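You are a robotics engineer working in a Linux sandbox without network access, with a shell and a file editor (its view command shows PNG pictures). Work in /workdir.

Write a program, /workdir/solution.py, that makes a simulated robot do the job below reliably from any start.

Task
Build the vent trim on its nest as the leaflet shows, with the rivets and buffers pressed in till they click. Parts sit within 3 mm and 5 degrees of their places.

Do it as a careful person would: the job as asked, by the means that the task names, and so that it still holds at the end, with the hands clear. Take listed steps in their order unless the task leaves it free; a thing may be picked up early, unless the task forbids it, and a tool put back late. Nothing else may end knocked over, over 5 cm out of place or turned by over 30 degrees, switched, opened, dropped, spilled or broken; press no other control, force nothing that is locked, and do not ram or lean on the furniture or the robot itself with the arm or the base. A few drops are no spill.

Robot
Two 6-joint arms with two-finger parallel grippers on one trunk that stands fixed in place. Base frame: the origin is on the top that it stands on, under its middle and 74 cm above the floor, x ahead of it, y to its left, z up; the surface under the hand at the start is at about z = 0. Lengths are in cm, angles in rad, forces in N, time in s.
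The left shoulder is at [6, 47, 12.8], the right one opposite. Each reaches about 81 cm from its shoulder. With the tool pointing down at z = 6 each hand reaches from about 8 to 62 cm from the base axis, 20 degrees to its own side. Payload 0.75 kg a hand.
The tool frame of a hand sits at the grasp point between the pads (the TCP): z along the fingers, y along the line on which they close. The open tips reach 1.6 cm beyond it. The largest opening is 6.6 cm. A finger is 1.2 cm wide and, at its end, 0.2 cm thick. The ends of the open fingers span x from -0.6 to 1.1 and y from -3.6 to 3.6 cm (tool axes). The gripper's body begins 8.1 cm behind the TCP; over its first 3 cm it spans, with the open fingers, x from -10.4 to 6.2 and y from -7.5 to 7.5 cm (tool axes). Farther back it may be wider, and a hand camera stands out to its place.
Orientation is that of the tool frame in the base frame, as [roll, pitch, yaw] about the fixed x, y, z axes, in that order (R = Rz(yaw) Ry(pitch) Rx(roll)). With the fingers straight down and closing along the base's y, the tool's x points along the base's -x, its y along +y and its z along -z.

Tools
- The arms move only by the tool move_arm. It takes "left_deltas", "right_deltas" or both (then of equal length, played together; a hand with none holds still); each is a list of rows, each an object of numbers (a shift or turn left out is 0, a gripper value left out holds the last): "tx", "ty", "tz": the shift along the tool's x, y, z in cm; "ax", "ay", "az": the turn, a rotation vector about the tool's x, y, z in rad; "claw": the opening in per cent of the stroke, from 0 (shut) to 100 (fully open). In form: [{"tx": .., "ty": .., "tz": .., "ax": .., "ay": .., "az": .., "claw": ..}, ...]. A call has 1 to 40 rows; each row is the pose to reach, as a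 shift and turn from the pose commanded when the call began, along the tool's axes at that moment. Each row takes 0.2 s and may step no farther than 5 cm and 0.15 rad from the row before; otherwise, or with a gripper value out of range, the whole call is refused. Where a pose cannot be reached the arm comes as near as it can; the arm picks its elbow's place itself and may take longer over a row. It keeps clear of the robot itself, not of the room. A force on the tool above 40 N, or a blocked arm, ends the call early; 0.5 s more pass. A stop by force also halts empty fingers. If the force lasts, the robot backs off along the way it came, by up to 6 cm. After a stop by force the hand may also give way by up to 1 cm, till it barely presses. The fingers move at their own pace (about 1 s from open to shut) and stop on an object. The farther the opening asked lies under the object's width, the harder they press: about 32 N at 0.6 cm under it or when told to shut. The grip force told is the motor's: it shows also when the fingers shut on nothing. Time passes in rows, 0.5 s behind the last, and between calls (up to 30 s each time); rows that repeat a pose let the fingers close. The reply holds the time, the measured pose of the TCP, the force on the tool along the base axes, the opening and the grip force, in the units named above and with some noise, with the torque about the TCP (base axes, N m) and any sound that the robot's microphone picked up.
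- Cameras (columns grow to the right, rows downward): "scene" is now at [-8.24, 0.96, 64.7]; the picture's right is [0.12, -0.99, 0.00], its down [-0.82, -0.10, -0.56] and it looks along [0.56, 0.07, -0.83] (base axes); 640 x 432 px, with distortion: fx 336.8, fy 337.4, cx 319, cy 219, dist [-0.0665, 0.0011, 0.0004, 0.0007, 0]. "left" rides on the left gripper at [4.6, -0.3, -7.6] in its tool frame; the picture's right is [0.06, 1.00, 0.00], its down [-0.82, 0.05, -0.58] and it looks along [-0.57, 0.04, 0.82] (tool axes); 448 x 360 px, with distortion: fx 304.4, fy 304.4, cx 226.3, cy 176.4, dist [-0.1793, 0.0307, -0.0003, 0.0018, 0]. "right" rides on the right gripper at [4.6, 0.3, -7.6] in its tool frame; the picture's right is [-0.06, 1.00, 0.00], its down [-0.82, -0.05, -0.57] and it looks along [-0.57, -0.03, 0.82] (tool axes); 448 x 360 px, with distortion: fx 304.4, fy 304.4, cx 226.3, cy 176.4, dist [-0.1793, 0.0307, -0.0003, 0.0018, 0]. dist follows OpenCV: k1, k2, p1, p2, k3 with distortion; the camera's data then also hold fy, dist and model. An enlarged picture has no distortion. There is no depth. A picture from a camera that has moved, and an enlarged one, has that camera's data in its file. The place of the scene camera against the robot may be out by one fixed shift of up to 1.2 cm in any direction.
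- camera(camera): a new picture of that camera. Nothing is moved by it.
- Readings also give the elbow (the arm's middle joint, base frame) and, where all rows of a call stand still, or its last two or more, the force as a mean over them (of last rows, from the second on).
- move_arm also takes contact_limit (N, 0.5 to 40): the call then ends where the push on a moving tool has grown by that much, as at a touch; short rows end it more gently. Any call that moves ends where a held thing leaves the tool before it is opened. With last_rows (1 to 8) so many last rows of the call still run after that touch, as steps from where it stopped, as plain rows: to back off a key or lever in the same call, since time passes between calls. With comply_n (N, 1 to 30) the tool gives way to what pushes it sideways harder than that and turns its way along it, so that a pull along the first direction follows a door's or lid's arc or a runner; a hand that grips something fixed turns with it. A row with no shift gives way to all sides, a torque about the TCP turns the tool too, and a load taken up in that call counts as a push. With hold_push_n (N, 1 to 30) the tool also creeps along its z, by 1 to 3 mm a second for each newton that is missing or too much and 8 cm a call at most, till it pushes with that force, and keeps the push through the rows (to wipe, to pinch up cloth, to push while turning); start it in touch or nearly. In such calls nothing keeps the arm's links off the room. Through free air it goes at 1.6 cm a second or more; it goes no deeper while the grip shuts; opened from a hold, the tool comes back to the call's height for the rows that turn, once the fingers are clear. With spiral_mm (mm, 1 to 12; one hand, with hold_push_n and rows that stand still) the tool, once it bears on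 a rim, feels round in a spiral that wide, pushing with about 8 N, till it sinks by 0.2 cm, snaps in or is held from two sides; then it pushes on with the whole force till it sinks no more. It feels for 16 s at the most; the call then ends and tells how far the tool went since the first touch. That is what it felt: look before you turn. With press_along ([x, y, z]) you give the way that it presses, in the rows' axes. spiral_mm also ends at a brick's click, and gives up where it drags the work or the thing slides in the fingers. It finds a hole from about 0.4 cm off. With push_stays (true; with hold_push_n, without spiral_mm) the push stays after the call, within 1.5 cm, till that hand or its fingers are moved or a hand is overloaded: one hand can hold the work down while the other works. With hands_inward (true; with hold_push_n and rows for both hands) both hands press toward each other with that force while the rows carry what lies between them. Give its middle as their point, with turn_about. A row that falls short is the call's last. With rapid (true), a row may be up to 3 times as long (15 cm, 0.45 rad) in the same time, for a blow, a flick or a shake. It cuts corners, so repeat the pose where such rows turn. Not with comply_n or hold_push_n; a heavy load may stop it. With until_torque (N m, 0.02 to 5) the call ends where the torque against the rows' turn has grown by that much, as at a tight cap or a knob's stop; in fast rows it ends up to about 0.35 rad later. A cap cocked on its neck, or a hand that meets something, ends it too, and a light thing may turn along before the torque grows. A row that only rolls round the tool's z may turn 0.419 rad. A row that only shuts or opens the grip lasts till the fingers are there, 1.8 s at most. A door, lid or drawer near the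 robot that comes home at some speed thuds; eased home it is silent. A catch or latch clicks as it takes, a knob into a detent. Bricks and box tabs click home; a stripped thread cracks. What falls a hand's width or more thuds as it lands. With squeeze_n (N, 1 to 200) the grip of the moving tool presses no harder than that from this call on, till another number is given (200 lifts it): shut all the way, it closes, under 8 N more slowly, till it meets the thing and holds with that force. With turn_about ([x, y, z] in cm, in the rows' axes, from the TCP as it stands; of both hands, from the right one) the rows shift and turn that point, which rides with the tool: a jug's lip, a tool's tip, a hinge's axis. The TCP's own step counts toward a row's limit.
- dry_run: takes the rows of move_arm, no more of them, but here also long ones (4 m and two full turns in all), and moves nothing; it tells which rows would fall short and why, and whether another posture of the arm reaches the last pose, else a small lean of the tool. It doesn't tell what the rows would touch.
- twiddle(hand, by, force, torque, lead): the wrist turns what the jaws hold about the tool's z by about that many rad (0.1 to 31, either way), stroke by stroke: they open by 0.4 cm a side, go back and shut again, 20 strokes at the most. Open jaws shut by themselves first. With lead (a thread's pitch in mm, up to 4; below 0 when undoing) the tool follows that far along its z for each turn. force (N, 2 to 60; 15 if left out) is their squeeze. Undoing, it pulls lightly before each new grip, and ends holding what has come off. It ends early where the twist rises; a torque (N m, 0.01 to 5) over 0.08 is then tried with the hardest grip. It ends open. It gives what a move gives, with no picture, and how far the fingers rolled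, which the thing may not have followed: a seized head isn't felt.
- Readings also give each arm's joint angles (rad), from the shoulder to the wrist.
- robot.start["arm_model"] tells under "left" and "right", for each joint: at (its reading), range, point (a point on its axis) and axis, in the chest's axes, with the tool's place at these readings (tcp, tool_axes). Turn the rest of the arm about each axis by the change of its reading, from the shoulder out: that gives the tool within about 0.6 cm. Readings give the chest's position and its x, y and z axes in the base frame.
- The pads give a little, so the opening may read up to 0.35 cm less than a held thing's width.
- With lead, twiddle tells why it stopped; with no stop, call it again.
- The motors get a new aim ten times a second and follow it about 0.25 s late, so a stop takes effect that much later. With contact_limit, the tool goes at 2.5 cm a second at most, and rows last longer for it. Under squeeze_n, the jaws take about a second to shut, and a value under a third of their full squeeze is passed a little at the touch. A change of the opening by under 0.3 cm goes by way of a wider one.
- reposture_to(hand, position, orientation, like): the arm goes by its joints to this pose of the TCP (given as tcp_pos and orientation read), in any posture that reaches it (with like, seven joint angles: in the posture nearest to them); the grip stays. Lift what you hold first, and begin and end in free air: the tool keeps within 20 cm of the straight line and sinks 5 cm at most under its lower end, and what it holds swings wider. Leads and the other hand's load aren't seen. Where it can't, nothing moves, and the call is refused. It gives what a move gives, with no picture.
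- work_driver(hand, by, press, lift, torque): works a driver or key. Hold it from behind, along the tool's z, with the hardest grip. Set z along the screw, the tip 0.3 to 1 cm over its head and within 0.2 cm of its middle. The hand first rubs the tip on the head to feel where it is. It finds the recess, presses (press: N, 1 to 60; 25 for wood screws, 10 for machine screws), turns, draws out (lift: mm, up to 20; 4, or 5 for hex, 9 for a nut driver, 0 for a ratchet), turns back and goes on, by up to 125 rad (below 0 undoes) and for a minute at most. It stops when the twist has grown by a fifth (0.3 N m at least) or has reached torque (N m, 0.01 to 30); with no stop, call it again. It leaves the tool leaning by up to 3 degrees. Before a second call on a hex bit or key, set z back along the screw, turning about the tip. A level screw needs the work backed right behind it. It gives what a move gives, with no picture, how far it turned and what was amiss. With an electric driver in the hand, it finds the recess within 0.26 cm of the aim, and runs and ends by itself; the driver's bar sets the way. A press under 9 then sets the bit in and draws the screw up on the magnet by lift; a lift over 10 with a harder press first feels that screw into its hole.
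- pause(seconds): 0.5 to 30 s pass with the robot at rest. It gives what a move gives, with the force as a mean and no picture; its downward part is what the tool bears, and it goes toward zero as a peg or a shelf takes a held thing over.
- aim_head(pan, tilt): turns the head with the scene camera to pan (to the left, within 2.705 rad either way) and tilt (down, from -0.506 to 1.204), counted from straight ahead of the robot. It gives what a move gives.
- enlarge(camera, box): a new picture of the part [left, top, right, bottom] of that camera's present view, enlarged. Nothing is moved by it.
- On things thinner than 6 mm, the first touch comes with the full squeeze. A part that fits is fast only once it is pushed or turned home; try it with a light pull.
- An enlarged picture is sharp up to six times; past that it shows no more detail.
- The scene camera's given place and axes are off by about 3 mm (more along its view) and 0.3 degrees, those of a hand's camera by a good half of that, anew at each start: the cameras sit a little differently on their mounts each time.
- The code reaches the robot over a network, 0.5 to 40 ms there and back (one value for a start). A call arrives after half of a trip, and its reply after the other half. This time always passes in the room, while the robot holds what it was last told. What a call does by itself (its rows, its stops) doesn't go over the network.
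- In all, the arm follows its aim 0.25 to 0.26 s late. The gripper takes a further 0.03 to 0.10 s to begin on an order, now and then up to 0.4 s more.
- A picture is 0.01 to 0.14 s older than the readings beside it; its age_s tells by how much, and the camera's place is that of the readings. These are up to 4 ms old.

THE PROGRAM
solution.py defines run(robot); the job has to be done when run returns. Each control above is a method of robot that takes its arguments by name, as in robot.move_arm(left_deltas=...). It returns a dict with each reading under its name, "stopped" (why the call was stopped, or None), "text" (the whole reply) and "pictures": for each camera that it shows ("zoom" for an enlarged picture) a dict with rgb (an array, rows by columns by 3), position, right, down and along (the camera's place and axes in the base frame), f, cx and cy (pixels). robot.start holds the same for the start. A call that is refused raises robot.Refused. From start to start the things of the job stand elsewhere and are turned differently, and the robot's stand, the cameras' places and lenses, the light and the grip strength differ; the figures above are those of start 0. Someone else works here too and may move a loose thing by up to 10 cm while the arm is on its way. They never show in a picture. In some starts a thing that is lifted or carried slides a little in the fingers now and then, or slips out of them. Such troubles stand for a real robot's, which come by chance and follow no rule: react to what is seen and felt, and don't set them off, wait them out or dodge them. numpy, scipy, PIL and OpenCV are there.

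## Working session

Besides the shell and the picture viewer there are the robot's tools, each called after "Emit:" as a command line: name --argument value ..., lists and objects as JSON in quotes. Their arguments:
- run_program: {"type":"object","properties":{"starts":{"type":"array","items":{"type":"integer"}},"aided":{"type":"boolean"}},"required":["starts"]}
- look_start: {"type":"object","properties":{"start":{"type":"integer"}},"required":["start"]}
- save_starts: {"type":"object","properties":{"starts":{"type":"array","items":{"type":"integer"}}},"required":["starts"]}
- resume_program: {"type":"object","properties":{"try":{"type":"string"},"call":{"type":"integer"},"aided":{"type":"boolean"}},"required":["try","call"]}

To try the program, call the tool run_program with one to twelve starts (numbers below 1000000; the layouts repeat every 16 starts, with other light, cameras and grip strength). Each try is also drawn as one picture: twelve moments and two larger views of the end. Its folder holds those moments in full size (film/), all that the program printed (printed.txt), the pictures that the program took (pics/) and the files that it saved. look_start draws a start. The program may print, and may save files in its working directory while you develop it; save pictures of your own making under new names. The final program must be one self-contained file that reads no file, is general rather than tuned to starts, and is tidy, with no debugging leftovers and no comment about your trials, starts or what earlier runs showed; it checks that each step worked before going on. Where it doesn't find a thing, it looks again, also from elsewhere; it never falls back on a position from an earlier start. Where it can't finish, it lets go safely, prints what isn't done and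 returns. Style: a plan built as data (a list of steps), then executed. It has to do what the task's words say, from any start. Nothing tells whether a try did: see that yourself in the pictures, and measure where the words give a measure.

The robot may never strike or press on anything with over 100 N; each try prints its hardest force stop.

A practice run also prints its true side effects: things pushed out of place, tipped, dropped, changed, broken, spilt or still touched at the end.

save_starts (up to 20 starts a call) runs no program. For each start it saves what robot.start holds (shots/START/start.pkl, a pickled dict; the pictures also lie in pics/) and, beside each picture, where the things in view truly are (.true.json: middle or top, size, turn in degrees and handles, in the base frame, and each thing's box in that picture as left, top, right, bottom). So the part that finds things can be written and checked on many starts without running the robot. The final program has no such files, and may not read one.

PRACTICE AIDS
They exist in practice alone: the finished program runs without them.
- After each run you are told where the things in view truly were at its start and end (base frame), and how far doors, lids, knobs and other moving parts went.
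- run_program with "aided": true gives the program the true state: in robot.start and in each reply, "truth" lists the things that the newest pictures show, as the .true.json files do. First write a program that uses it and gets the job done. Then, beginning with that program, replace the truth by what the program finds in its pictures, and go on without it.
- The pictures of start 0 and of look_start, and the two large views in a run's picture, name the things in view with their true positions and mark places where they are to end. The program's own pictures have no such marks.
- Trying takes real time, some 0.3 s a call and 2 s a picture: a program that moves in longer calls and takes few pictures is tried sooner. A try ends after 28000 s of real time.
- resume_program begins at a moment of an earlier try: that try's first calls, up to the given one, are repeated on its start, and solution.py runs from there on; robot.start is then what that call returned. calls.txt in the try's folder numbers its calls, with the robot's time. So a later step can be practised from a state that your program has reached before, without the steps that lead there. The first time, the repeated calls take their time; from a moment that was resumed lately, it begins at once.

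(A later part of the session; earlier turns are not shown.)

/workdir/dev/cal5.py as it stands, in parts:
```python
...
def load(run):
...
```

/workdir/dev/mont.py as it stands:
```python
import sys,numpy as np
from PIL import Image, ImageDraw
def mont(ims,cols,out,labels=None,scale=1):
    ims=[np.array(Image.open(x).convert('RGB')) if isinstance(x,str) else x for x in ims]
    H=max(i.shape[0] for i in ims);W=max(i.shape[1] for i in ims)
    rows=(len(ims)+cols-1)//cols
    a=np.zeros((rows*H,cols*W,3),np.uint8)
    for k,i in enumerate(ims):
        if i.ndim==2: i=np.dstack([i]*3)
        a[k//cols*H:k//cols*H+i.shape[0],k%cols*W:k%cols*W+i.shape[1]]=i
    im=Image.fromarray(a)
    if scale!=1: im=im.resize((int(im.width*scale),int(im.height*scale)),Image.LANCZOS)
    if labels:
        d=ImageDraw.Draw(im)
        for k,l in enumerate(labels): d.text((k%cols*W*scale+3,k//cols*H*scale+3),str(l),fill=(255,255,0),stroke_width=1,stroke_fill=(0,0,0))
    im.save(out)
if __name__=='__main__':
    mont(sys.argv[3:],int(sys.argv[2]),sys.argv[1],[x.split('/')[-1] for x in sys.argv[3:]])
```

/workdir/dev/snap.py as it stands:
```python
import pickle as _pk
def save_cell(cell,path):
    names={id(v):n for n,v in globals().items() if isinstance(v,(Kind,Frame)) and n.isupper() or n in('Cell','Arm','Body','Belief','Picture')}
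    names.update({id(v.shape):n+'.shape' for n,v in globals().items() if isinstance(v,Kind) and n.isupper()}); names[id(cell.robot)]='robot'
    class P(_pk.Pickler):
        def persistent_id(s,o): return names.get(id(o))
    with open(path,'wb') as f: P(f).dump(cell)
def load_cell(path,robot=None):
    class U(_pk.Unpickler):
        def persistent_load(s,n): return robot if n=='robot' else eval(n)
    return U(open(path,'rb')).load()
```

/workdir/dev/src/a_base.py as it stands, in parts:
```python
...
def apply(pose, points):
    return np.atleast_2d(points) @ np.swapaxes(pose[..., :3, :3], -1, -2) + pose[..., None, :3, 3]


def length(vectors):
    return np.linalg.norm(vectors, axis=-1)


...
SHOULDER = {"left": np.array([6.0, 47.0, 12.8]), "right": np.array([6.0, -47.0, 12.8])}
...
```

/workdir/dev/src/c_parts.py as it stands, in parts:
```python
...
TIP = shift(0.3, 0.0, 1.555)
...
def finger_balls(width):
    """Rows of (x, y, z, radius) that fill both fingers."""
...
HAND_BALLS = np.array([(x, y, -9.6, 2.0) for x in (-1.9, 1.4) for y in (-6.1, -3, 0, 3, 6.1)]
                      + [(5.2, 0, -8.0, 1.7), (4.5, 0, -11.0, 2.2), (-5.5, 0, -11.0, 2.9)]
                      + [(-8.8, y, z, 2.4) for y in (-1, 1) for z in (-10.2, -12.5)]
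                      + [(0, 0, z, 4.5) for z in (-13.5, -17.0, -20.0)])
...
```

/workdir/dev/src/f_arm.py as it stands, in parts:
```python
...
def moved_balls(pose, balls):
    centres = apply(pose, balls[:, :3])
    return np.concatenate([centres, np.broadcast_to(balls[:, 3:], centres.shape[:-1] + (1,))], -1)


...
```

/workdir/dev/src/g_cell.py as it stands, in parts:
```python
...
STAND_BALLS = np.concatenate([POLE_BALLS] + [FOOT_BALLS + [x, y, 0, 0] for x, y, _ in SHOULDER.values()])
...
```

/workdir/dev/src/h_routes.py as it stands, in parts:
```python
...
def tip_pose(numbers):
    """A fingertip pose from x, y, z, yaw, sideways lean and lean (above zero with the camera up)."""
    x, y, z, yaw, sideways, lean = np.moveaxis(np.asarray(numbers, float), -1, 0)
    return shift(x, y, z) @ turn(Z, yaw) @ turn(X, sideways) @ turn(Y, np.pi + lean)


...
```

Emit:
run_program --starts '[62]' --aided true

```text
start 62: the program ran to its end; ended at 11 s after 231 calls; force stops 0; side effects: none; picture: runs/020_start62/film.png
truly, at the start (base frame, cm): trim carrier middle [5.0, 24.8, 0.9], turned 160.0 degrees; red rim middle [57.9, 29.7, 0.6], turned -85.0 degrees; closing bar middle [13.9, -1.6, 0.6], turned -89.0 degrees; short vane middle [48.5, -12.2, 0.8], turned 0.0 degrees; long vane middle [47.2, -37.0, 0.8], turned -167.0 degrees; long vane middle [4.2, -16.4, 0.8], turned -110.0 degrees; short vane middle [23.8, -46.9, 0.8], turned 35.0 degrees; push rivet middle [14.8, -21.0, 0.5], turned 157.0 degrees; push rivet middle [40.6, -52.7, 0.5], turned -96.0 degrees; push rivet middle [15.3, -38.6, 0.5], turned 78.0 degrees; push rivet middle [21.3, -33.2, 0.5], turned -168.0 degrees; push rivet middle [32.7, -21.6, 1.4], turned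 34.0 degrees; push rivet middle [44.4, -4.9, 0.5], turned 144.0 degrees; rubber buffer middle [59.4, -42.6, 1.2], turned 112.0 degrees; rubber buffer middle [34.6, -47.5, 1.2], turned 97.0 degrees; rivet holder middle [37.0, -34.0, 0.8], turned -90.0 degrees
truly, at the end (base frame, cm): trim carrier middle [5.0, 24.8, 0.9], turned 160.0 degrees; red rim middle [57.9, 29.7, 0.6], turned -85.0 degrees; closing bar middle [13.9, -1.6, 0.6], turned -89.0 degrees; short vane middle [48.5, -12.2, 0.8], turned 0.0 degrees; long vane middle [47.2, -37.0, 0.8], turned -167.0 degrees; long vane middle [4.2, -16.4, 0.8], turned -110.0 degrees; short vane middle [23.8, -46.9, 0.8], turned 35.0 degrees; push rivet middle [14.8, -21.0, 0.5], turned 157.0 degrees; push rivet middle [40.6, -52.7, 0.5], turned -96.0 degrees; push rivet middle [15.3, -38.6, 0.5], turned 78.0 degrees; push rivet middle [21.3, -33.2, 0.5], turned -168.0 degrees; push rivet middle [32.7, -21.6, 1.4], turned 34.0 degrees; push rivet middle [44.4, -4.9, 0.5], turned 144.0 degrees; rubber buffer middle [59.4, -42.6, 1.2], turned 112.0 degrees; rubber buffer middle [34.6, -47.5, 1.2], turned 97.0 degrees; rivet holder middle [37.0, -34.0, 0.8], turned -90.0 degrees
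```

```bash
cd /workdir/dev; export OMP_NUM_THREADS=1 OPENBLAS_NUM_THREADS=1; cat > t.py <<'E'
from lib import *
import re
D=pickle.load(open('../runs/020_start62/dry2.pkl','rb')); tab={}
print(D[0][-1])
for op,a,z,yaw,lean,T,t in D:
    m=re.search(r'row (\d+)',t); r=19-.25*(int(m[1])-1) if m else 0
    hand=np.r_[HAND_BALLS+[0,0,0,.3],finger_balls(op)]; told=moved_balls(T@np.linalg.inv(TIP),hand)
    beyond = np.stack([length(told[..., :2] - SHOULDER['right'][:2]) - 7.0, told[..., Z] - 4.5], -1).clip(0); g=(length(beyond)-told[...,3]-4.4).min(-1)
    tab.setdefault((z,round(np.degrees(yaw-a)),lean),[]).append('%5.2f%s(%5.2f)'%(r,' ' if 'body' in t else '?',19-.25*np.argmax(g<0) if (g<0).any() else 0))
for k,v in tab.items(): print('%4s %4d %5.2f'%k,*v)
E
python3 t.py
```

```text
right hand would fall short: row 26, 27, 28, 29, 30, 31, 32, 33, 34, 35, 36, 37, 38, 39, 40 (row 26: the arm would meet the robot's body; short by 0.5 cm and 0.0 rad; no clear posture reaches the last pose from here)
 0.5    0  0.00 12.75 (15.00) 13.75 (15.00) 13.75 (15.00)
 0.5    0  0.35 10.75 (11.25) 11.25 (11.75) 11.50 (11.75)
 0.5    0  0.70  9.50 (11.25) 10.25 (11.50) 10.50 (11.75)
 0.5  -30  0.00 15.50 (14.75) 15.25 (14.25) 14.75 (14.00)
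 0.5  -30  0.35 12.75 (13.00) 12.75 (12.25) 12.50 (12.00)
 0.5  -30  0.70 11.50 (13.00) 11.50 (12.25) 11.00 (11.75)
 0.5  -60  0.00 17.75 (16.75) 15.75 (15.00) 14.50 (14.00)
 0.5  -60  0.35 16.00 (15.50) 14.50 (13.75) 13.50 (12.75)
 0.5  -60  0.70 14.50 (14.50) 12.75 (12.75) 12.00 (11.75)
 0.5  -90 -0.70 16.75 (16.75) 16.75 (15.50) 16.75 (15.50)
 0.5  -90  0.00 17.25 (17.00) 15.00 (14.75) 14.00 (13.75)
 0.5  -90  0.35 17.50 (17.00) 17.50 (14.75) 17.50 (14.75)
 0.5  -90  0.70 17.25 (16.75) 17.25 (15.50) 17.25 (15.50)
 0.5   30  0.00 15.00 (14.75) 15.00 (14.25) 14.50 (14.00)
 0.5   30  0.35 12.25 (13.00) 12.25 (12.25) 12.25 (12.00)
 0.5   30  0.70 11.00 (13.00) 11.00 (12.25) 11.00 (11.75)
 0.5   60  0.00 17.50 (16.75) 15.75 (15.00) 14.75 (14.00)
 0.5   60  0.35 15.75 (15.50) 14.25 (13.75) 13.25 (12.75)
 0.5   60  0.70 14.00 (14.50) 12.50 (12.75) 11.75 (11.75)
 0.5   90 -0.70 17.50 (16.75) 17.50 (15.50) 17.50 (15.50)
 0.5   90  0.00 17.25 (17.00) 15.00 (14.75) 14.00 (13.75)
 0.5   90  0.35 17.25 (17.00) 16.75 (14.75) 16.75 (14.75)
 0.5   90  0.70 16.75 (16.75) 16.50 (15.50) 16.50 (15.50)
 0.5  180 -0.70 19.00?(11.25) 19.00?(11.50) 19.00?(11.75)
 0.5  180  0.00 19.00?(12.75) 19.00?(13.50) 19.00?(13.75)
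   4    0  0.00 12.00 (11.50) 12.75 (12.00) 12.75 (12.00)
   4    0  0.35 11.50 (11.25) 12.00 (11.75) 12.00 (11.75)
   4    0  0.70 11.25 (11.25) 11.75 (11.50) 11.75 (11.75)
   4  -30  0.00 14.25 (13.50) 13.75 (12.75) 13.50 (12.25)
   4  -30  0.35 13.25 (13.00) 12.50 (12.25) 12.00 (11.75)
   4  -30  0.70 13.25 (13.00) 12.50 (12.25) 11.75 (11.75)
   4  -60  0.00 16.50 (15.00) 14.75 (13.25) 13.75 (12.25)
   4  -60  0.35 15.25 (14.50) 13.75 (12.75) 12.75 (12.00)
   4  -60  0.70 14.75 (14.25) 12.75 (12.50) 12.00 (11.75)
   4  -90 -0.70 16.25 (15.75) 14.00 (13.50) 13.00 (12.50)
   4  -90  0.00 16.75 (15.50) 14.25 (13.25) 13.25 (12.25)
   4  -90  0.35 16.75 (15.50) 14.25 (13.25) 13.25 (12.25)
   4  -90  0.70 16.50 (15.75) 14.50 (13.50) 13.25 (12.50)
   4   30  0.00 13.75 (13.50) 13.75 (12.75) 13.25 (12.25)
   4   30  0.35 13.00 (13.00) 12.50 (12.25) 12.00 (11.75)
   4   30  0.70 12.75 (13.00) 12.25 (12.25) 11.75 (11.75)
   4   60  0.00 16.50 (15.00) 14.50 (13.25) 13.75 (12.25)
   4   60  0.35 15.00 (14.50) 13.50 (12.75) 12.75 (12.00)
   4   60  0.70 14.50 (14.25) 12.75 (12.50) 11.75 (11.75)
   4   90 -0.70 16.75 (15.75) 14.25 (13.50) 13.25 (12.50)
   4   90  0.00 16.75 (15.50) 14.25 (13.25) 13.25 (12.25)
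   4   90  0.35 16.50 (15.50) 14.25 (13.25) 13.25 (12.25)
   4   90  0.70 16.50 (15.75) 14.25 (13.50) 13.00 (12.50)
   4  180 -0.70 19.00?(11.25) 19.00?(11.50) 19.00?(11.75)
   4  180  0.00 19.00?(11.75) 19.00?(12.25) 19.00?(12.25)
   8    0  0.00 11.50 ( 9.50) 12.00 (10.00) 12.00 (10.00)
   8    0  0.35 11.25 ( 9.25) 12.00 ( 9.75) 12.00 ( 9.75)
   8    0  0.70 11.00 ( 0.00) 11.75 ( 9.50) 11.75 ( 9.50)
   8  -30  0.00 13.25 (11.25) 12.50 (10.50) 12.00 (10.00)
   8  -30  0.35 13.25 (11.00) 12.50 (10.25) 11.75 ( 9.75)
   8  -30  0.70 13.00 (10.75) 12.25 (10.25) 11.75 ( 9.75)
   8  -60  0.00 14.75 (12.75) 12.75 (10.75) 11.75 (10.00)
   8  -60  0.35 14.75 (12.50) 12.75 (10.50) 11.75 ( 9.75)
   8  -60  0.70 14.50 (12.50) 12.75 (10.75) 11.50 ( 9.75)
   8  -90 -0.70 15.00 (13.25) 12.75 (11.00) 11.50 (10.00)
   8  -90  0.00 15.00 (13.00) 12.50 (10.75) 11.50 ( 9.75)
   8  -90  0.35 15.00 (13.25) 12.75 (11.00) 11.50 (10.00)
   8  -90  0.70 15.25 (13.25) 12.75 (11.00) 11.75 (10.00)
   8   30  0.00 13.00 (11.25) 12.50 (10.50) 12.00 (10.00)
   8   30  0.35 13.00 (11.00) 12.50 (10.25) 11.75 ( 9.75)
   8   30  0.70 12.75 (10.75) 12.25 (10.25) 11.75 ( 9.75)
   8   60  0.00 14.50 (12.75) 12.75 (10.75) 11.75 (10.00)
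   8   60  0.35 14.50 (12.50) 12.75 (10.50) 11.75 ( 9.75)
   8   60  0.70 14.25 (12.50) 12.50 (10.75) 11.50 ( 9.75)
   8   90 -0.70 15.25 (13.25) 13.00 (11.00) 11.75 (10.00)
   8   90  0.00 14.75 (13.00) 12.75 (10.75) 11.50 ( 9.75)
   8   90  0.35 14.75 (13.25) 12.75 (11.00) 11.50 (10.00)
   8   90  0.70 15.00 (13.25) 12.75 (11.00) 11.50 (10.00)
   8  180 -0.70 19.00?( 0.00) 19.00?( 9.50) 19.00?( 9.50)
   8  180  0.00 19.00?( 9.50) 19.00?(10.00) 19.00?(10.00)
```

```bash
cd /workdir/dev; export OMP_NUM_THREADS=1 OPENBLAS_NUM_THREADS=1; cat > t.py <<'E'
from lib import *
import re
from scipy.optimize import least_squares
D=pickle.load(open('../runs/020_start62/dry2.pkl','rb')); B=[];K=[];S=[]
for op,a,z,yaw,lean,T,t in D:
    m=re.search(r'\(row (\d+): the arm would meet.*?short by ([\d.]+)',t)
    if not m: continue
    r=19-.25*(int(m[1])-1)+float(m[2]); S.append(float(m[2]))
    hand=np.r_[HAND_BALLS+[0,0,0,.3],finger_balls(op)]; B.append(moved_balls(tip_pose([6+r*np.cos(a),-47+r*np.sin(a),z,yaw,0,lean])@np.linalg.inv(TIP),hand)); K.append((op,z,round(np.degrees(yaw-a)),lean,r))
B=np.array(B); print(np.unique(S,return_counts=True))
f=lambda p:(length(B[...,:3]-[6,-47,p[0]])-B[...,3]-p[1]).min(-1)
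s=least_squares(f,[6,12],loss='soft_l1',f_scale=.2); print(s.x,np.percentile(s.fun,[0,5,25,50,75,95,100]))
for k,e in zip(K,s.fun):
    if abs(e)>.45: print(k,round(e,2))
# older probes
D=pickle.load(open('../runs/017_start0/dry.pkl','rb')); R=[]
for side,cmd,g,t in D:
    if 'every row' in t or 'row 4 (row 4: the arm would meet' in t:
        b=moved_balls(cmd,np.r_[HAND_BALLS+[0,0,0,.3],finger_balls(6.6)]); R.append(((length(b[:,:3]-[6,SHOULDER[side][1],s.x[0]])-b[:,3]-s.x[1]).min(),'every' in t,length(cmd[:2,3])))
R=np.array(R); print(np.sort(R[R[:,1]==1,0])[:10], np.sort(R[(R[:,1]==0)&(R[:,2]>22),0])[-10:])
E
python3 t.py
```

```text
(array([0.3, 0.4, 0.5, 0.6]), array([44, 84, 64, 15]))
[ 4.067 11.982] [-3.707 -1.789 -0.4   -0.021  0.356  0.587  0.713]
(6.6, 0.5, 0, 0, 13.25) -3.71
(6.6, 0.5, 0, 0.35, 11.15) -1.87
(6.6, 0.5, 0, 0.7, 10.0) -1.29
(6.6, 0.5, -30, 0, 15.9) -0.65
(6.6, 0.5, -30, 0.7, 12.0) -1.15
(6.6, 0.5, 30, 0, 15.5) -1.0
(6.6, 0.5, 30, 0.35, 12.75) -0.83
(6.6, 0.5, 30, 0.7, 11.5) -1.61
(6.6, 0.5, 60, 0.7, 14.4) -0.57
(6.6, 4, 0, 0, 12.3) -1.95
(6.6, 4, -60, 0, 17.1) 0.59
(6.6, 4, 30, 0.35, 13.3) -0.47
(6.6, 4, 30, 0.7, 13.15) -0.52
(6.6, 8, 0, 0.35, 11.75) 0.49
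(6.6, 8, 0, 0.7, 11.6) 0.48
(6.6, 8, -30, 0, 13.75) 0.57
(6.6, 8, -30, 0.35, 13.65) 0.57
(6.6, 8, -30, 0.7, 13.4) 0.46
(6.6, 8, -60, 0, 15.15) 0.57
(6.6, 8, -60, 0.35, 15.15) 0.71
(6.6, 8, -60, 0.7, 15.0) 0.66
(6.6, 8, 60, 0.35, 15.0) 0.57
(2.1, 0.5, 0, 0, 14.15) -2.96
(2.1, 0.5, 0, 0.35, 11.75) -1.38
(2.1, 0.5, 0, 0.7, 10.75) -1.06
(2.1, 0.5, -30, 0, 15.55) -0.96
(2.1, 0.5, -30, 0.7, 11.8) -0.6
(2.1, 0.5, -60, 0, 16.05) -1.38
(2.1, 0.5, -90, 0, 15.5) -2.15
(2.1, 0.5, 30, 0, 15.3) -1.17
(2.1, 0.5, 30, 0.7, 11.5) -0.88
(2.1, 0.5, 60, 0, 16.15) -1.3
(2.1, 0.5, 90, 0, 15.5) -2.15
(2.1, 0.5, 90, 0.35, 17.25) -0.67
(2.1, 0.5, 90, 0.7, 16.9) -0.53
(2.1, 4, 0, 0, 13.05) -1.47
(2.1, 4, -60, 0.35, 14.15) 0.5
(2.1, 8, 0, 0, 12.4) 0.59
(2.1, 8, 0, 0.35, 12.3) 0.59
(2.1, 8, 0, 0.7, 12.15) 0.58
(2.1, 8, -30, 0, 12.9) 0.55
(2.1, 8, -30, 0.35, 12.9) 0.64
(2.1, 8, -30, 0.7, 12.65) 0.53
(2.1, 8, -60, 0.35, 13.15) 0.59
(2.1, 8, -60, 0.7, 13.05) 0.58
(2.1, 8, 30, 0, 12.9) 0.55
(2.1, 8, 30, 0.35, 12.8) 0.55
(2.1, 8, 30, 0.7, 12.65) 0.53
(2.1, 8, 60, 0.35, 13.05) 0.5
(2.1, 8, 60, 0.7, 13.1) 0.63
(0.0, 0.5, 0, 0, 14.25) -2.88
(0.0, 0.5, 0, 0.35, 11.9) -1.25
(0.0, 0.5, 0, 0.7, 10.8) -1.08
(0.0, 0.5, -30, 0, 15.15) -1.3
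(0.0, 0.5, -30, 0.7, 11.4) -0.51
(0.0, 0.5, -60, 0, 15.0) -2.2
(0.0, 0.5, -60, 0.35, 13.9) -0.74
(0.0, 0.5, -90, 0, 14.4) -2.98
(0.0, 0.5, 30, 0, 14.9) -1.52
(0.0, 0.5, 30, 0.35, 12.65) -0.46
(0.0, 0.5, 30, 0.7, 11.3) -0.61
(0.0, 0.5, 60, 0, 15.05) -2.16
(0.0, 0.5, 60, 0.35, 13.85) -0.78
(0.0, 0.5, 90, 0, 14.4) -2.98
(0.0, 0.5, 90, 0.35, 17.25) -0.67
(0.0, 0.5, 90, 0.7, 16.9) -0.53
(0.0, 4, 0, 0, 13.15) -1.41
(0.0, 4, -90, -0.7, 13.4) -0.94
(0.0, 4, -90, 0, 13.55) -0.88
(0.0, 4, -90, 0.35, 13.55) -0.88
(0.0, 4, -90, 0.7, 13.65) -0.81
(0.0, 4, 90, -0.7, 13.65) -0.81
(0.0, 4, 90, 0, 13.65) -0.82
(0.0, 4, 90, 0.35, 13.65) -0.82
(0.0, 4, 90, 0.7, 13.4) -0.95
(0.0, 8, 0, 0, 12.4) 0.54
(0.0, 8, 0, 0.35, 12.4) 0.64
(0.0, 8, 0, 0.7, 12.25) 0.62
(0.0, 8, -30, 0, 12.3) 0.46
(0.0, 8, -30, 0.35, 12.25) 0.5
(0.0, 8, -30, 0.7, 12.15) 0.52
(0.0, 8, 30, 0, 12.3) 0.46
(0.0, 8, 30, 0.35, 12.35) 0.6
(0.0, 8, 30, 0.7, 12.15) 0.52
(0.0, 8, 60, 0.35, 12.15) 0.51
[-2.377 -2.352 -1.841 -1.618 -1.54  -1.233 -1.201 -1.147 -0.798 -0.774] [-2.284 -2.272 -2.014 -1.884 -1.806 -1.763 -1.704 -1.319 -1.197 -0.712]
```

```bash
cd /workdir/dev; export OMP_NUM_THREADS=1 OPENBLAS_NUM_THREADS=1; cat > t.py <<'E'
from lib import *
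import re
from scipy.optimize import least_squares
D=pickle.load(open('../runs/020_start62/dry2.pkl','rb')); P=[];K=[];W=[]
for op,a,z,yaw,lean,T,t in D:
    m=re.search(r'\(row (\d+): the arm would meet.*?short by ([\d.]+)',t)
    if not m: continue
    r=19-.25*(int(m[1])-1)+float(m[2]); W.append(op)
    P.append(tip_pose([6+r*np.cos(a),-47+r*np.sin(a),z,yaw,0,lean])@np.linalg.inv(TIP)); K.append((op,z,round(np.degrees(yaw-a)),lean,r))
P=np.array(P);W=np.array(W)
def model(p,P,W,sy=-47):
    zc,R,xs,ys,zb,rx,rz,rr=p
    s=np.linspace(0,1,9)[:,None]
    pts=np.array([np.concatenate([(1-s)*[.3,k*w/2,1.55]+s*[xs,k*(w/2+ys),zb] for k in(-1,1)]) for w in W])
    q=np.einsum('nij,nkj->nki',P[:,:3,:3],pts)+P[:,None,:3,3]
    g=(length(q-[6,sy,zc])-R-np.tile(s[:,0],2)*rx).min(1)
    g2=length(apply(P,[0,0,rz])[:,0]-[6,sy,zc])-R-rr
    return np.minimum(g,g2)
best=None
for k in range(30):
    s=least_squares(model,np.array([6,12,0,1,-6,1,-10,3])+np.random.randn(8)*[1,.3,1,.5,2,.5,2,1.5],args=(P,W),loss='soft_l1',f_scale=.2)
    if best is None or s.cost<best.cost: best=s
s=best; print(s.x,np.percentile(s.fun,[0,5,25,50,75,95,100]))
for k,e in zip(K,s.fun):
    if abs(e)>.35: print(k,round(e,2))
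D=pickle.load(open('../runs/017_start0/dry.pkl','rb')); R=[]
for side,cmd,g,t in D:
    if 'every row' in t or 'row 4 (row 4: the arm would meet' in t:
        R.append((model(s.x,cmd[None],[6.6],SHOULDER[side][1])[0],'every' in t,length(cmd[:2,3])))
R=np.array(R); print(np.sort(R[R[:,1]==1,0])[:10], np.sort(R[(R[:,1]==0)&(R[:,2]>22),0])[-10:])
E
python3 t.py
```

```text
[   5.473   12.307    1.485    1.931   -4.599    0.427 -938.891  923.438] [-0.947 -0.333 -0.144 -0.004  0.132  0.357  1.074]
(6.6, 0.5, 0, 0.7, 10.0) -0.66
(6.6, 0.5, -30, 0.7, 12.0) -0.5
(6.6, 0.5, 30, 0.35, 12.75) -0.72
(6.6, 0.5, 30, 0.7, 11.5) -0.95
(6.6, 0.5, 60, 0.7, 14.4) -0.37
(6.6, 0.5, 90, -0.7, 17.9) 0.88
(6.6, 4, 30, 0, 14.25) -0.53
(6.6, 4, 30, 0.7, 13.15) -0.36
(6.6, 8, -60, 0.35, 15.15) 0.35
(2.1, 0.5, 0, 0.7, 10.75) -0.41
(2.1, 0.5, -60, 0.35, 14.9) 0.35
(2.1, 0.5, -90, -0.7, 17.15) 1.06
(2.1, 0.5, -90, 0.7, 17.85) 1.07
(2.1, 0.5, 90, -0.7, 17.9) 1.07
(2.1, 0.5, 90, 0.7, 16.9) 1.06
(2.1, 8, 0, 0, 12.4) 0.39
(2.1, 8, -30, 0.35, 12.9) 0.36
(0.0, 0.5, 0, 0.7, 10.8) -0.42
(0.0, 0.5, -90, -0.7, 17.15) 1.06
(0.0, 0.5, -90, 0.7, 17.85) 1.07
(0.0, 0.5, 90, -0.7, 17.9) 1.07
(0.0, 0.5, 90, 0.7, 16.9) 1.06
(0.0, 8, 0, 0.35, 12.4) 0.35
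(0.0, 8, -90, -0.7, 12.0) -0.36
[-29.766 -25.844 -21.387 -20.661 -20.334 -18.606 -16.803 -16.635 -15.308 -14.853] [-1.947 -1.719 -1.717 -1.596 -1.536 -1.496 -1.376 -0.503 -0.433 -0.04 ]
```

```bash
cd /workdir/dev; export OMP_NUM_THREADS=1 OPENBLAS_NUM_THREADS=1; cat > t.py <<'E'
from lib import *
import re
from scipy.optimize import least_squares
D=pickle.load(open('../runs/020_start62/dry2.pkl','rb')); B=[];K=[]
H=len(HAND_BALLS)
def balls(P,op,sy): return moved_balls(P,np.r_[HAND_BALLS+[0,0,0,.3],finger_balls(op)])-[6,sy,0,0]
for op,a,z,yaw,lean,T,t in D:
    m=re.search(r'\(row (\d+): the arm would meet.*?short by ([\d.]+)',t)
    if not m: continue
    r=19-.25*(int(m[1])-1)+float(m[2])
    b=balls(tip_pose([6+r*np.cos(a),-47+r*np.sin(a),z,yaw,0,lean])@np.linalg.inv(TIP),op,-47)
    if abs(abs(yaw-a)-np.pi/2)<.1 and z<1 and lean: continue
    B.append(b); K.append((op,z,round(np.degrees(yaw-a)),lean,r))
B=np.array(B)
def model(p,B): return (length(B[:,H:,:3]-[0,0,p[0]])-p[2]*B[:,H:,3]-p[1]).min(-1)
s=least_squares(model,[5,12,.5],args=(B,),loss='soft_l1',f_scale=.2); print(s.x,np.percentile(s.fun,[0,5,25,50,75,95,100]))
s=least_squares(lambda p,B:model([*p,0],B),[5,12],args=(B,),loss='soft_l1',f_scale=.2); print(s.x,np.percentile(s.fun,[0,5,25,50,75,95,100]))
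for k,e in zip(K,s.fun):
    if abs(e)>.35: print(k,round(e,2))
D=pickle.load(open('../runs/017_start0/dry.pkl','rb')); R=[]
for side,cmd,g,t in D:
    if 'every row' in t or 'row 4 (row 4: the arm would meet' in t:
        b=balls(cmd,6.6,SHOULDER[side][1]); q=b+[6,SHOULDER[side][1],0,0]
        R.append((model([*s.x,0],b[None])[0],'every' in t,length(cmd[:2,3]),(cdist(q[:,:3],STAND_BALLS[:,:3])-q[:,3:]-STAND_BALLS[:,3]).min(),(length(b[:H,:3]-[0,0,4])-b[:H,3]).min(),(b[:H,2]-b[:H,3]).min()))
R=np.array(R); print(np.sort(R[R[:,1]==1,0])[:10]); print(R[(R[:,1]==0)&(R[:,0]>0)])
E
python3 t.py
```

```text
[ 5.634 11.961  0.819] [-0.982 -0.37  -0.153  0.009  0.133  0.3    0.446]
[ 6.216 12.31 ] [-0.981 -0.47  -0.256 -0.098  0.404  0.819  1.016]
(6.6, 0.5, 0, 0, 13.25) 0.67
(6.6, 0.5, 0, 0.7, 10.0) -0.69
(6.6, 0.5, -30, 0, 15.9) 0.53
(6.6, 0.5, -30, 0.7, 12.0) -0.56
(6.6, 0.5, -60, 0, 18.05) 0.88
(6.6, 0.5, -60, 0.35, 16.5) 0.91
(6.6, 0.5, -60, 0.7, 14.8) 0.48
(6.6, 0.5, -90, 0, 17.75) 0.53
(6.6, 0.5, 30, 0.7, 11.5) -0.98
(6.6, 0.5, 60, 0, 18.0) 0.83
(6.6, 0.5, 60, 0.35, 16.15) 0.57
(6.6, 0.5, 90, 0, 17.75) 0.53
(6.6, 4, -60, 0, 17.1) 0.66
(6.6, 4, -60, 0.35, 15.75) 0.36
(6.6, 4, -90, 0, 17.15) 0.46
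(6.6, 4, -90, 0.35, 17.15) 0.48
(6.6, 4, -90, 0.7, 17.1) 0.53
(6.6, 4, 30, 0.35, 13.3) -0.53
(6.6, 4, 30, 0.7, 13.15) -0.6
(6.6, 4, 60, 0, 16.9) 0.47
(6.6, 4, 90, -0.7, 17.05) 0.45
(6.6, 4, 90, 0, 17.05) 0.36
(6.6, 8, 30, 0, 13.4) -0.5
(6.6, 8, 30, 0.35, 13.3) -0.53
(6.6, 8, 30, 0.7, 13.05) -0.65
(6.6, 8, 60, 0.7, 14.65) -0.45
(2.1, 0.5, 0, 0, 14.15) 0.86
(2.1, 0.5, 0, 0.7, 10.75) -0.48
(2.1, 0.5, -30, 0, 15.55) 0.88
(2.1, 0.5, -30, 0.35, 13.25) 0.81
(2.1, 0.5, -60, 0, 16.05) 0.77
(2.1, 0.5, -60, 0.35, 14.9) 1.02
(2.1, 0.5, -60, 0.7, 13.25) 0.63
(2.1, 0.5, -90, 0, 15.5) 0.53
(2.1, 0.5, 30, 0, 15.3) 0.64
(2.1, 0.5, 60, 0, 16.15) 0.87
(2.1, 0.5, 60, 0.35, 14.65) 0.77
(2.1, 0.5, 90, 0, 15.5) 0.53
(2.1, 4, 0, 0, 13.05) 0.39
(2.1, 4, -30, 0, 14.35) 0.48
(2.1, 4, -60, 0, 15.15) 0.57
(2.1, 4, -60, 0.35, 14.15) 0.55
(2.1, 4, -90, 0.7, 14.8) 0.49
(2.1, 4, 60, 0, 15.1) 0.52
(2.1, 4, 60, 0.35, 14.0) 0.4
(2.1, 4, 90, -0.7, 14.75) 0.4
(2.1, 4, 90, 0, 14.85) 0.41
(2.1, 8, -90, 0, 13.0) -0.38
(2.1, 8, 60, 0, 13.05) -0.36
(2.1, 8, 90, 0.35, 13.05) -0.36
(0.0, 0.5, 0, 0, 14.25) 0.78
(0.0, 0.5, 0, 0.35, 11.9) 0.39
(0.0, 0.5, 0, 0.7, 10.8) -0.49
(0.0, 0.5, -30, 0, 15.15) 0.92
(0.0, 0.5, -30, 0.35, 12.9) 0.82
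(0.0, 0.5, -60, 0, 15.0) 0.63
(0.0, 0.5, -60, 0.35, 13.9) 0.85
(0.0, 0.5, -60, 0.7, 12.3) 0.51
(0.0, 0.5, -90, 0, 14.4) 0.48
(0.0, 0.5, 30, 0, 14.9) 0.67
(0.0, 0.5, 30, 0.35, 12.65) 0.58
(0.0, 0.5, 60, 0, 15.05) 0.68
(0.0, 0.5, 60, 0.35, 13.85) 0.8
(0.0, 0.5, 60, 0.7, 12.15) 0.36
(0.0, 0.5, 90, 0, 14.4) 0.48
(0.0, 4, 0, 0, 13.15) 0.39
(0.0, 4, -30, 0, 13.9) 0.46
(0.0, 4, -60, 0, 14.05) 0.38
(0.0, 4, -60, 0.35, 13.15) 0.41
(0.0, 4, -90, 0.7, 13.65) 0.39
(0.0, 4, 60, 0, 14.15) 0.48
(0.0, 4, 90, -0.7, 13.65) 0.36
(0.0, 8, -60, 0, 12.05) -0.45
(0.0, 8, -60, 0.35, 12.05) -0.35
(0.0, 8, -90, -0.7, 12.0) -0.42
(0.0, 8, -90, 0, 11.9) -0.43
(0.0, 8, -90, 0.35, 12.0) -0.36
(0.0, 8, 90, 0, 11.9) -0.43
(0.0, 8, 90, 0.35, 11.9) -0.46
(0.0, 8, 90, 0.7, 12.0) -0.43
[-4.045 -3.851 -3.489 -2.752 -2.714 -2.354 -1.816 -1.755 -1.73  -1.648]
[[22.577  0.     6.945 -1.329 32.054  6.084]
 [25.252  0.    12.807 -0.269 32.42   4.937]
 [ 0.196  0.    57.661  0.481  9.112  7.211]
 [ 0.011  0.    42.003  1.442  9.245  6.478]]
```

```bash
cd /workdir/dev; tail -1 ../runs/019_start49/out.txt; grep -c . ../runs/019_start49/calls.txt; grep "=====\|== calib\|== scan" ../runs/019_start49/out.txt | awk '{printf "%s %s %s %s; ",$1,$2,$4,$5}'; echo; for s in 54 61 62; do echo $s; awk -F'[][ ]' '$2<640' ../runs/019_start$s/out.txt | grep "TROUBLE\|MISS" | cut -c1-130 | head -12; done; grep "TROUBLE\|MISS" ../runs/019_start49/out.txt | cut -c1-130|head -20
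```

```text
[759 1187/1567] END wait 1085
759
[14 14/44] scan ; [28 14/117] calibrate ; [52 114/172] calibrate ; [75 167/223] scan ; [136 293/467] carrier on; [170 342/517] carrier on; [170 342/517] long vane; [211 407/595] long vane; [211 407/595] long vane; [247 456/652] long vane; [247 456/652] short vane; [283 505/706] short vane; [283 505/706] short vane; [316 555/762] short vane; [316 555/762] rim on; [350 595/806] rim on; [350 595/806] closing bar; [383 639/858] closing bar; [383 639/858] rivet in; [417 685/918] rivet in; [430 704/936] rivet in; [430 704/937] rivet in; [458 742/990] rivet in; [470 760/1018] rivet in; [470 760/1018] rivet in; [498 801/1081] rivet in; [512 824/1109] rivet in; [512 824/1109] rivet in; [548 876/1171] rivet in; [562 896/1190] rivet in; [562 896/1190] rivet in; [597 942/1257] rivet in; [609 959/1282] rivet in; [609 959/1282] rivet in; [630 999/1330] rivet in; [659 1041/1399] rivet in; [674 1065/1423] rivet in; [674 1065/1423] buffer in; [703 1107/1475] buffer in; [715 1124/1494] buffer in; [715 1124/1494] buffer in; [744 1160/1544] buffer in; [757 1181/1564] buffer in; 
54
[213 413/591]    MISS scene long vane sup 0.45 seen 7 | err [0.34 0.2  0.  ] tilt 15
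[365 634/829]    MISS left rim sup 0.48 seen 9 | err [ 0.28  0.22 -0.06] tilt 0
[398 676/876]    MISS right rivet sup 0.20 seen 10 | err [0.31 0.22 0.03] tilt 1
[414 695/911]    MISS left rivet sup 0.39 seen 7 | err [0.31 0.17 0.54] tilt 0
[414 695/912]    MISS left rivet sup 0.40 seen 7 | err [0.3  0.16 0.57] tilt 0
[414 695/912]    MISS right rivet sup 0.46 seen 9 | err [0.31 0.18 0.39] tilt 0
[453 750/980]    MISS right rivet sup 0.44 seen 6 | err [0.3  0.15 0.39] tilt 0
[467 771/1010]    MISS left carrier sup 0.49 seen 22 | err [0.3  0.16 0.05] tilt 0
[495 812/1073]    MISS right rivet sup 0.44 seen 6 | err [0.3  0.15 0.39] tilt 0
[558 906/1180]    MISS left carrier sup 0.50 seen 23 | err [0.3  0.17 0.05] tilt 0
[598 985/1297]    MISS scene rivet sup 0.45 seen 2 | err [ 0.27  0.23 -0.03] tilt 0
[598 985/1297]    MISS left rivet sup 0.37 seen 3 | err [ 0.27  0.23 -0.03] tilt 0
61
[192 374/559]    MISS left long vane sup 0.49 seen 36 | err [-0.08 -0.36  0.06] tilt 14
[235 439/637]    MISS scene long vane sup 0.42 seen 5 | err [-0.04 -0.36 -0.11] tilt 0
[235 439/637]    MISS scene long vane sup 0.44 seen 6 | err [-0.04 -0.37 -0.17] tilt 0
[258 467/664]    MISS scene short vane sup 0.47 seen 8 | err [-0.04 -0.35 -0.07] tilt 15
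[258 467/665]    MISS scene short vane sup 0.43 seen 8 | err [-0.04 -0.34 -0.06] tilt 15
[290 510/715]    MISS left short vane sup 0.49 seen 28 | err [ 0.05 -0.43  0.02] tilt 14
[290 510/716]    MISS left short vane sup 0.41 seen 28 | err [-0.01 -0.37  0.25] tilt 14
[290 510/717]    MISS left short vane sup 0.40 seen 28 | err [-0.04 -0.35  0.29] tilt 14
[329 566/777]    MISS left carrier sup 0.46 seen 13 | err [-0.01 -0.36  0.04] tilt 0
[330 566/777]    MISS left carrier sup 0.48 seen 13 | err [-0.01 -0.36  0.04] tilt 0
[388 634/854]    MISS right rivet sup 0.21 seen 10 | err [-0.02 -0.4   0.07] tilt 1
[393 638/860]    MISS scene rivet sup 0.17 seen 9 | err [-0.27  0.74 -0.32] tilt 0
62
[190 370/532]    MISS scene long vane sup 0.48 seen 14 | err [-0.04  0.42  0.01] tilt 15
[190 370/533]    MISS left long vane sup 0.41 seen 37 | err [0.13 0.42 0.01] tilt 15
[190 370/534]    MISS left long vane sup 0.37 seen 37 | err [ 0.12  0.42 -0.03] tilt 15
[294 534/716]    MISS right carrier sup 0.45 seen 43 | err [-0.07  0.47  0.02] tilt 0
[296 534/718]    MISS right short vane sup 0.48 seen 46 | err [-0.03  0.46 -0.07] tilt 0
[383 644/843]    MISS right rivet sup 0.46 seen 10 | err [0.02 0.47 0.05] tilt 1
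[434 713/932]    MISS right rivet sup 0.47 seen 7 | err [-0.02  0.37  0.06] tilt 0
[439 718/939]    MISS left rivet sup 0.37 seen 7 | err [-0.06  0.44  0.54] tilt 0
[469 763/980]    MISS left rivet sup 0.46 seen 7 | err [0.22 0.5  0.25] tilt 5
[469 763/981]    MISS right rivet sup 0.14 seen 11 | err [ 0.19  0.49 -0.03] tilt 5
[469 763/981]    MISS left rivet sup 0.24 seen 6 | err [ 0.19  0.49 -0.03] tilt 5
[484 790/1044]    MISS right closing bar sup 0.32 seen 14 | err [-0.09  0.44 -0.08] tilt 0
[316 555/762]    MISS left short vane sup 0.26 seen 32 | err [-0.36  0.44 -0.2 ] tilt 0
[401 666/882]    MISS right rivet sup 0.20 seen 10 | err [-0.61  0.48  0.01] tilt 0
[452 736/974]    MISS right carrier sup 0.37 seen 4 | err [-0.53  0.44  0.06] tilt 0
[458 742/989]    MISS right rivet sup 0.42 seen 7 | err [-0.55  0.47  0.4 ] tilt 0
[470 760/1017]    MISS left carrier sup 0.50 seen 23 | err [-0.53  0.44  0.06] tilt 0
[492 795/1067]    MISS right carrier sup 0.49 seen 5 | err [-0.53  0.44  0.06] tilt 0
[498 801/1081]    MISS right rivet sup 0.47 seen 6 | err [-0.51  0.47  0.4 ] tilt 0
[537 861/1145]    MISS left rivet sup 0.48 seen 8 | err [-0.45  0.39  0.11] tilt 0
[653 1034/1380]    MISS right carrier sup 0.41 seen 2 | err [-0.52  0.44  0.05] tilt 0
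[654 1034/1383]    MISS right rivet sup 0.46 seen 6 | err [-0.48  0.42  0.05] tilt 1
[654 1034/1384]    MISS right rivet sup 0.43 seen 6 | err [-0.48  0.42  0.05] tilt 1
[654 1034/1384]    MISS left rivet sup 0.45 seen 2 | err [-0.48  0.42  0.05] tilt 1
[736 1154/1526]    MISS right rim sup 0.35 seen 6 | err [-0.51  0.5  -0.04] tilt 0
```

```bash
cd /workdir/dev; for s in 54 61 62; do echo $s; awk -F'[][ ]' '$2>560 && $2<2300' ../runs/019_start$s/out.txt | grep "ADOPT\|TROUBLE\|== overview\|=====" | cut -c1-150 | head -24; done
```

```text
54
[582 965/1272] ===== rivet in the closing bar
[614 1005/1337] ===== rivet in the closing bar
[625 1021/1364] ===== rivet in the closing bar
[625 1021/1364] ===== rivet in the closing bar
[625 1021/1364] == overview
[640 1028/1382]   ADOPT rivet ['s'] 0.69 [ 28.03 -17.35   0.68] tilt 77.4 yaw -10.6 | err [0.36 0.17 0.03] tilt 77
[728 1127/1578]   ADOPT rivet ['r'] 0.51 [61.72 33.59  0.68] tilt 77.4 yaw 73.5 | err [21.12 21.63 -2.27] tilt 0
[811 1320/1807]   ADOPT rivet ['l'] 0.69 [ 28.06 -17.47   0.68] tilt 77.4 yaw -10.9 | err [0.39 0.06 0.03] tilt 77
[889 1388/1945]   ADOPT rivet ['l'] 0.57 [ 28.04 -17.95   0.68] tilt 77.4 yaw 75.8 | err [ 0.87 -1.21  0.03] tilt 77
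[937 1441/2023] TROUBLE no hand can look there
[961 1488/2056]   ADOPT rivet ['r'] 0.79 [ 28.04 -17.4    0.68] tilt 77.4 yaw -7.8 | err [0.37 0.09 0.03] tilt 77
[1049 1577/2197]   ADOPT rivet ['l'] 0.62 [ 28.12 -17.35   0.68] tilt 77.4 yaw -6.0 | err [0.44 0.12 0.03] tilt 77
[1136 1661/2318]   ADOPT rivet ['r'] 0.63 [ 28.16 -17.23   0.7 ] tilt 74.8 yaw -67.4 | err [0.9  0.8  0.02] tilt 77
[1315 1846/2596]   ADOPT rivet ['l'] 0.60 [ 28.15 -17.69   0.68] tilt 77.4 yaw -5.7 | err [ 0.47 -0.23  0.03] tilt 77
[1449 2002/2785] TROUBLE no rivet is to be found
[1449 2002/2785] ===== rivet in the closing bar
[1449 2002/2785] == overview
[1464 2008/2798]   ADOPT rivet ['s'] 0.69 [ 28.01 -17.34   0.68] tilt 77.4 yaw -10.3 | err [0.34 0.18 0.03] tilt 77
[1551 2086/2949]   ADOPT rivet ['r'] 0.53 [61.61 32.95  0.68] tilt 77.4 yaw 68.9 | err [20.96 21.01 -2.27] tilt 0
[1644 2254/3142]   ADOPT rivet ['l'] 0.68 [ 28.04 -17.5    0.68] tilt 77.4 yaw -10.6 | err [0.36 0.03 0.03] tilt 77
[1689 2284/3219]   ADOPT rivet ['r'] 0.52 [16.96 50.74  0.68] tilt 77.4 yaw -61.7 | err [-23.76  40.04  -2.27] tilt 0
[1710 2320/3252]   ADOPT rivet ['l'] 0.63 [ 27.97 -17.51   0.68] tilt 77.4 yaw -10.7 | err [0.3  0.01 0.03] tilt 77
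[1785 2402/3368] TROUBLE no hand can look there
[1794 2418/3375]   ADOPT rivet ['r'] 0.75 [ 28.06 -17.4    0.68] tilt 77.4 yaw -7.4 | err [0.38 0.09 0.03] tilt 77
61
[702 1132/1614]   ADOPT rivet ['l'] 0.64 [ 25.26 -29.97   0.68] tilt 77.4 yaw 58.4 | err [ 0.4  -1.35  0.03] tilt 77
[779 1229/1764]   ADOPT rivet ['l'] 0.77 [ 14.38 -23.35   0.67] tilt 74.7 yaw 56.1 | err [ 0.3  -1.21 -0.02] tilt 77
[802 1253/1798]   ADOPT buffer ['r'] 0.58 [ 29.15 -29.88   0.75] tilt 90.0 yaw -53.5 | err [-0.62  0.48 -0.45] tilt 0
[810 1267/1810]   ADOPT buffer ['r', 's'] 0.87 [ 29.87 -30.82   1.11] tilt 0.0 yaw 14.2 | err [ 0.07 -0.42 -0.04] tilt 0
[822 1277/1826]   ADOPT rivet ['l'] 0.72 [ 14.58 -23.27   0.68] tilt 77.4 yaw 65.5 | err [ 0.6  -1.19  0.03] tilt 77
[846 1303/1863]   ADOPT rivet ['r'] 0.69 [ 14.47 -22.81   0.68] tilt 77.4 yaw -44.1 | err [0.28 0.37 0.03] tilt 77
[870 1332/1903] TROUBLE no hand can look there
[884 1342/1923]   ADOPT rivet ['l'] 0.59 [ 14.38 -23.37   0.68] tilt 77.4 yaw 50.6 | err [ 0.25 -1.2   0.03] tilt 77
[897 1367/1948] TROUBLE no hand can look there
[935 1407/2013]   ADOPT rivet ['l'] 0.56 [ 14.59 -23.32   0.68] tilt 77.4 yaw 79.7 | err [ 0.77 -1.29  0.03] tilt 77
[951 1426/2035]   ADOPT rivet ['r'] 0.82 [ 14.37 -23.     0.68] tilt 77.4 yaw 14.6 | err [ 0.01 -0.48  0.03] tilt 77
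[968 1445/2065]   ADOPT rivet ['r', 's'] 0.81 [ 14.43 -23.04   0.68] tilt 77.4 yaw 13.2 | err [ 0.06 -0.5   0.03] tilt 77
[1204 1683/2411]   ADOPT rivet ['l'] 0.56 [ 25.4  -29.32   0.68] tilt 77.4 yaw 0.9 | err [ 0.22 -0.13  0.03] tilt 77
[1258 1741/2480]   ADOPT rivet ['l'] 0.53 [ 25.42 -28.72   0.68] tilt 77.4 yaw 3.5 | err [0.24 0.44 0.03] tilt 77
[1302 1814/2553] ===== rivet in the closing bar
[1334 1850/2606] ===== rivet in the closing bar
[1345 1865/2625] ===== rivet in the closing bar
[1345 1865/2625] ===== rivet in the closing bar
[1345 1865/2625] == overview
[1361 1871/2642]   ADOPT rivet ['s'] 0.72 [ 25.26 -29.64   0.68] tilt 77.4 yaw 0.3 | err [ 0.08 -0.44  0.03] tilt 77
[1498 2064/2925]   ADOPT rivet ['l'] 0.65 [ 25.26 -30.05   0.68] tilt 77.4 yaw 58.1 | err [ 0.4  -1.43  0.03] tilt 77
[1623 2187/3099]   ADOPT rivet ['r'] 0.82 [ 25.25 -29.61   0.68] tilt 77.4 yaw 2.8 | err [ 0.07 -0.44  0.03] tilt 77
[1651 2214/3145] TROUBLE no hand can look there
[1674 2224/3180]   ADOPT rivet ['l'] 0.50 [ 52.65 -43.     0.68] tilt 77.4 yaw -79.4 | err [ 12.12 -23.02  -2.27] tilt 0
62
[568 913/1196] ===== rivet in the rim
[568 913/1196] ===== rivet in the closing bar
[573 948/1250] TROUBLE the arm fell short
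[573 948/1250] ===== rivet in the closing bar
[576 972/1287] TROUBLE the arm fell short
[576 972/1287] ===== rivet in the closing bar
[580 979/1297] == overview
[596 987/1318]   ADOPT rivet ['s'] 0.70 [ 32.69 -21.17   0.7 ] tilt 180.0 yaw 87.4 | err [-0.01  0.43 -0.  ] tilt 180
[597 987/1325]   ADOPT rivet ['s'] 0.70 [ 16.04 -38.38   0.68] tilt 77.4 yaw -15.9 | err [0.09 0.41 0.03] tilt 77
[628 1040/1411]   ADOPT rivet ['r', 's'] 0.77 [ 16.08 -38.4    0.68] tilt 77.3 yaw -16.2 | err [0.12 0.39 0.03] tilt 77
[999 1501/2165] TROUBLE no hand can look there
[1083 1568/2280] TROUBLE no hand can look there
[1253 1718/2548]   ADOPT buffer ['l'] 0.79 [ 33.73 -52.73   0.75] tilt 90.0 yaw 103.6 | err [-0.89 -5.18 -0.45] tilt 0
[1366 1856/2720] TROUBLE the arm fell short
[1366 1856/2720] ===== rivet in the closing bar
[1370 1863/2728] == overview
[1386 1870/2744]   ADOPT rivet ['s'] 0.71 [ 32.7  -21.17   0.7 ] tilt 180.0 yaw 75.6 | err [ 0.    0.43 -0.  ] tilt 180
[1387 1870/2750]   ADOPT rivet ['s'] 0.69 [ 16.06 -38.39   0.68] tilt 77.4 yaw -16.0 | err [0.1  0.4  0.03] tilt 77
[1418 1914/2814]   ADOPT rivet ['r', 's'] 0.77 [ 16.07 -38.4    0.68] tilt 77.4 yaw -16.3 | err [0.12 0.39 0.03] tilt 77
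[1470 1951/2900]   ADOPT rivet ['r'] 0.55 [ 32.76 -21.48   0.68] tilt 77.4 yaw -89.1 | err [ 0.05  0.8  -0.87] tilt 180
[1771 2302/3421] TROUBLE no hand can look there
[1858 2367/3536] TROUBLE no hand can look there
[2035 2517/3811]   ADOPT buffer ['l'] 0.79 [ 33.71 -53.1    0.75] tilt 90.0 yaw 104.0 | err [-0.91 -5.55 -0.45] tilt 0
[2148 2640/3979] TROUBLE the arm fell short
```

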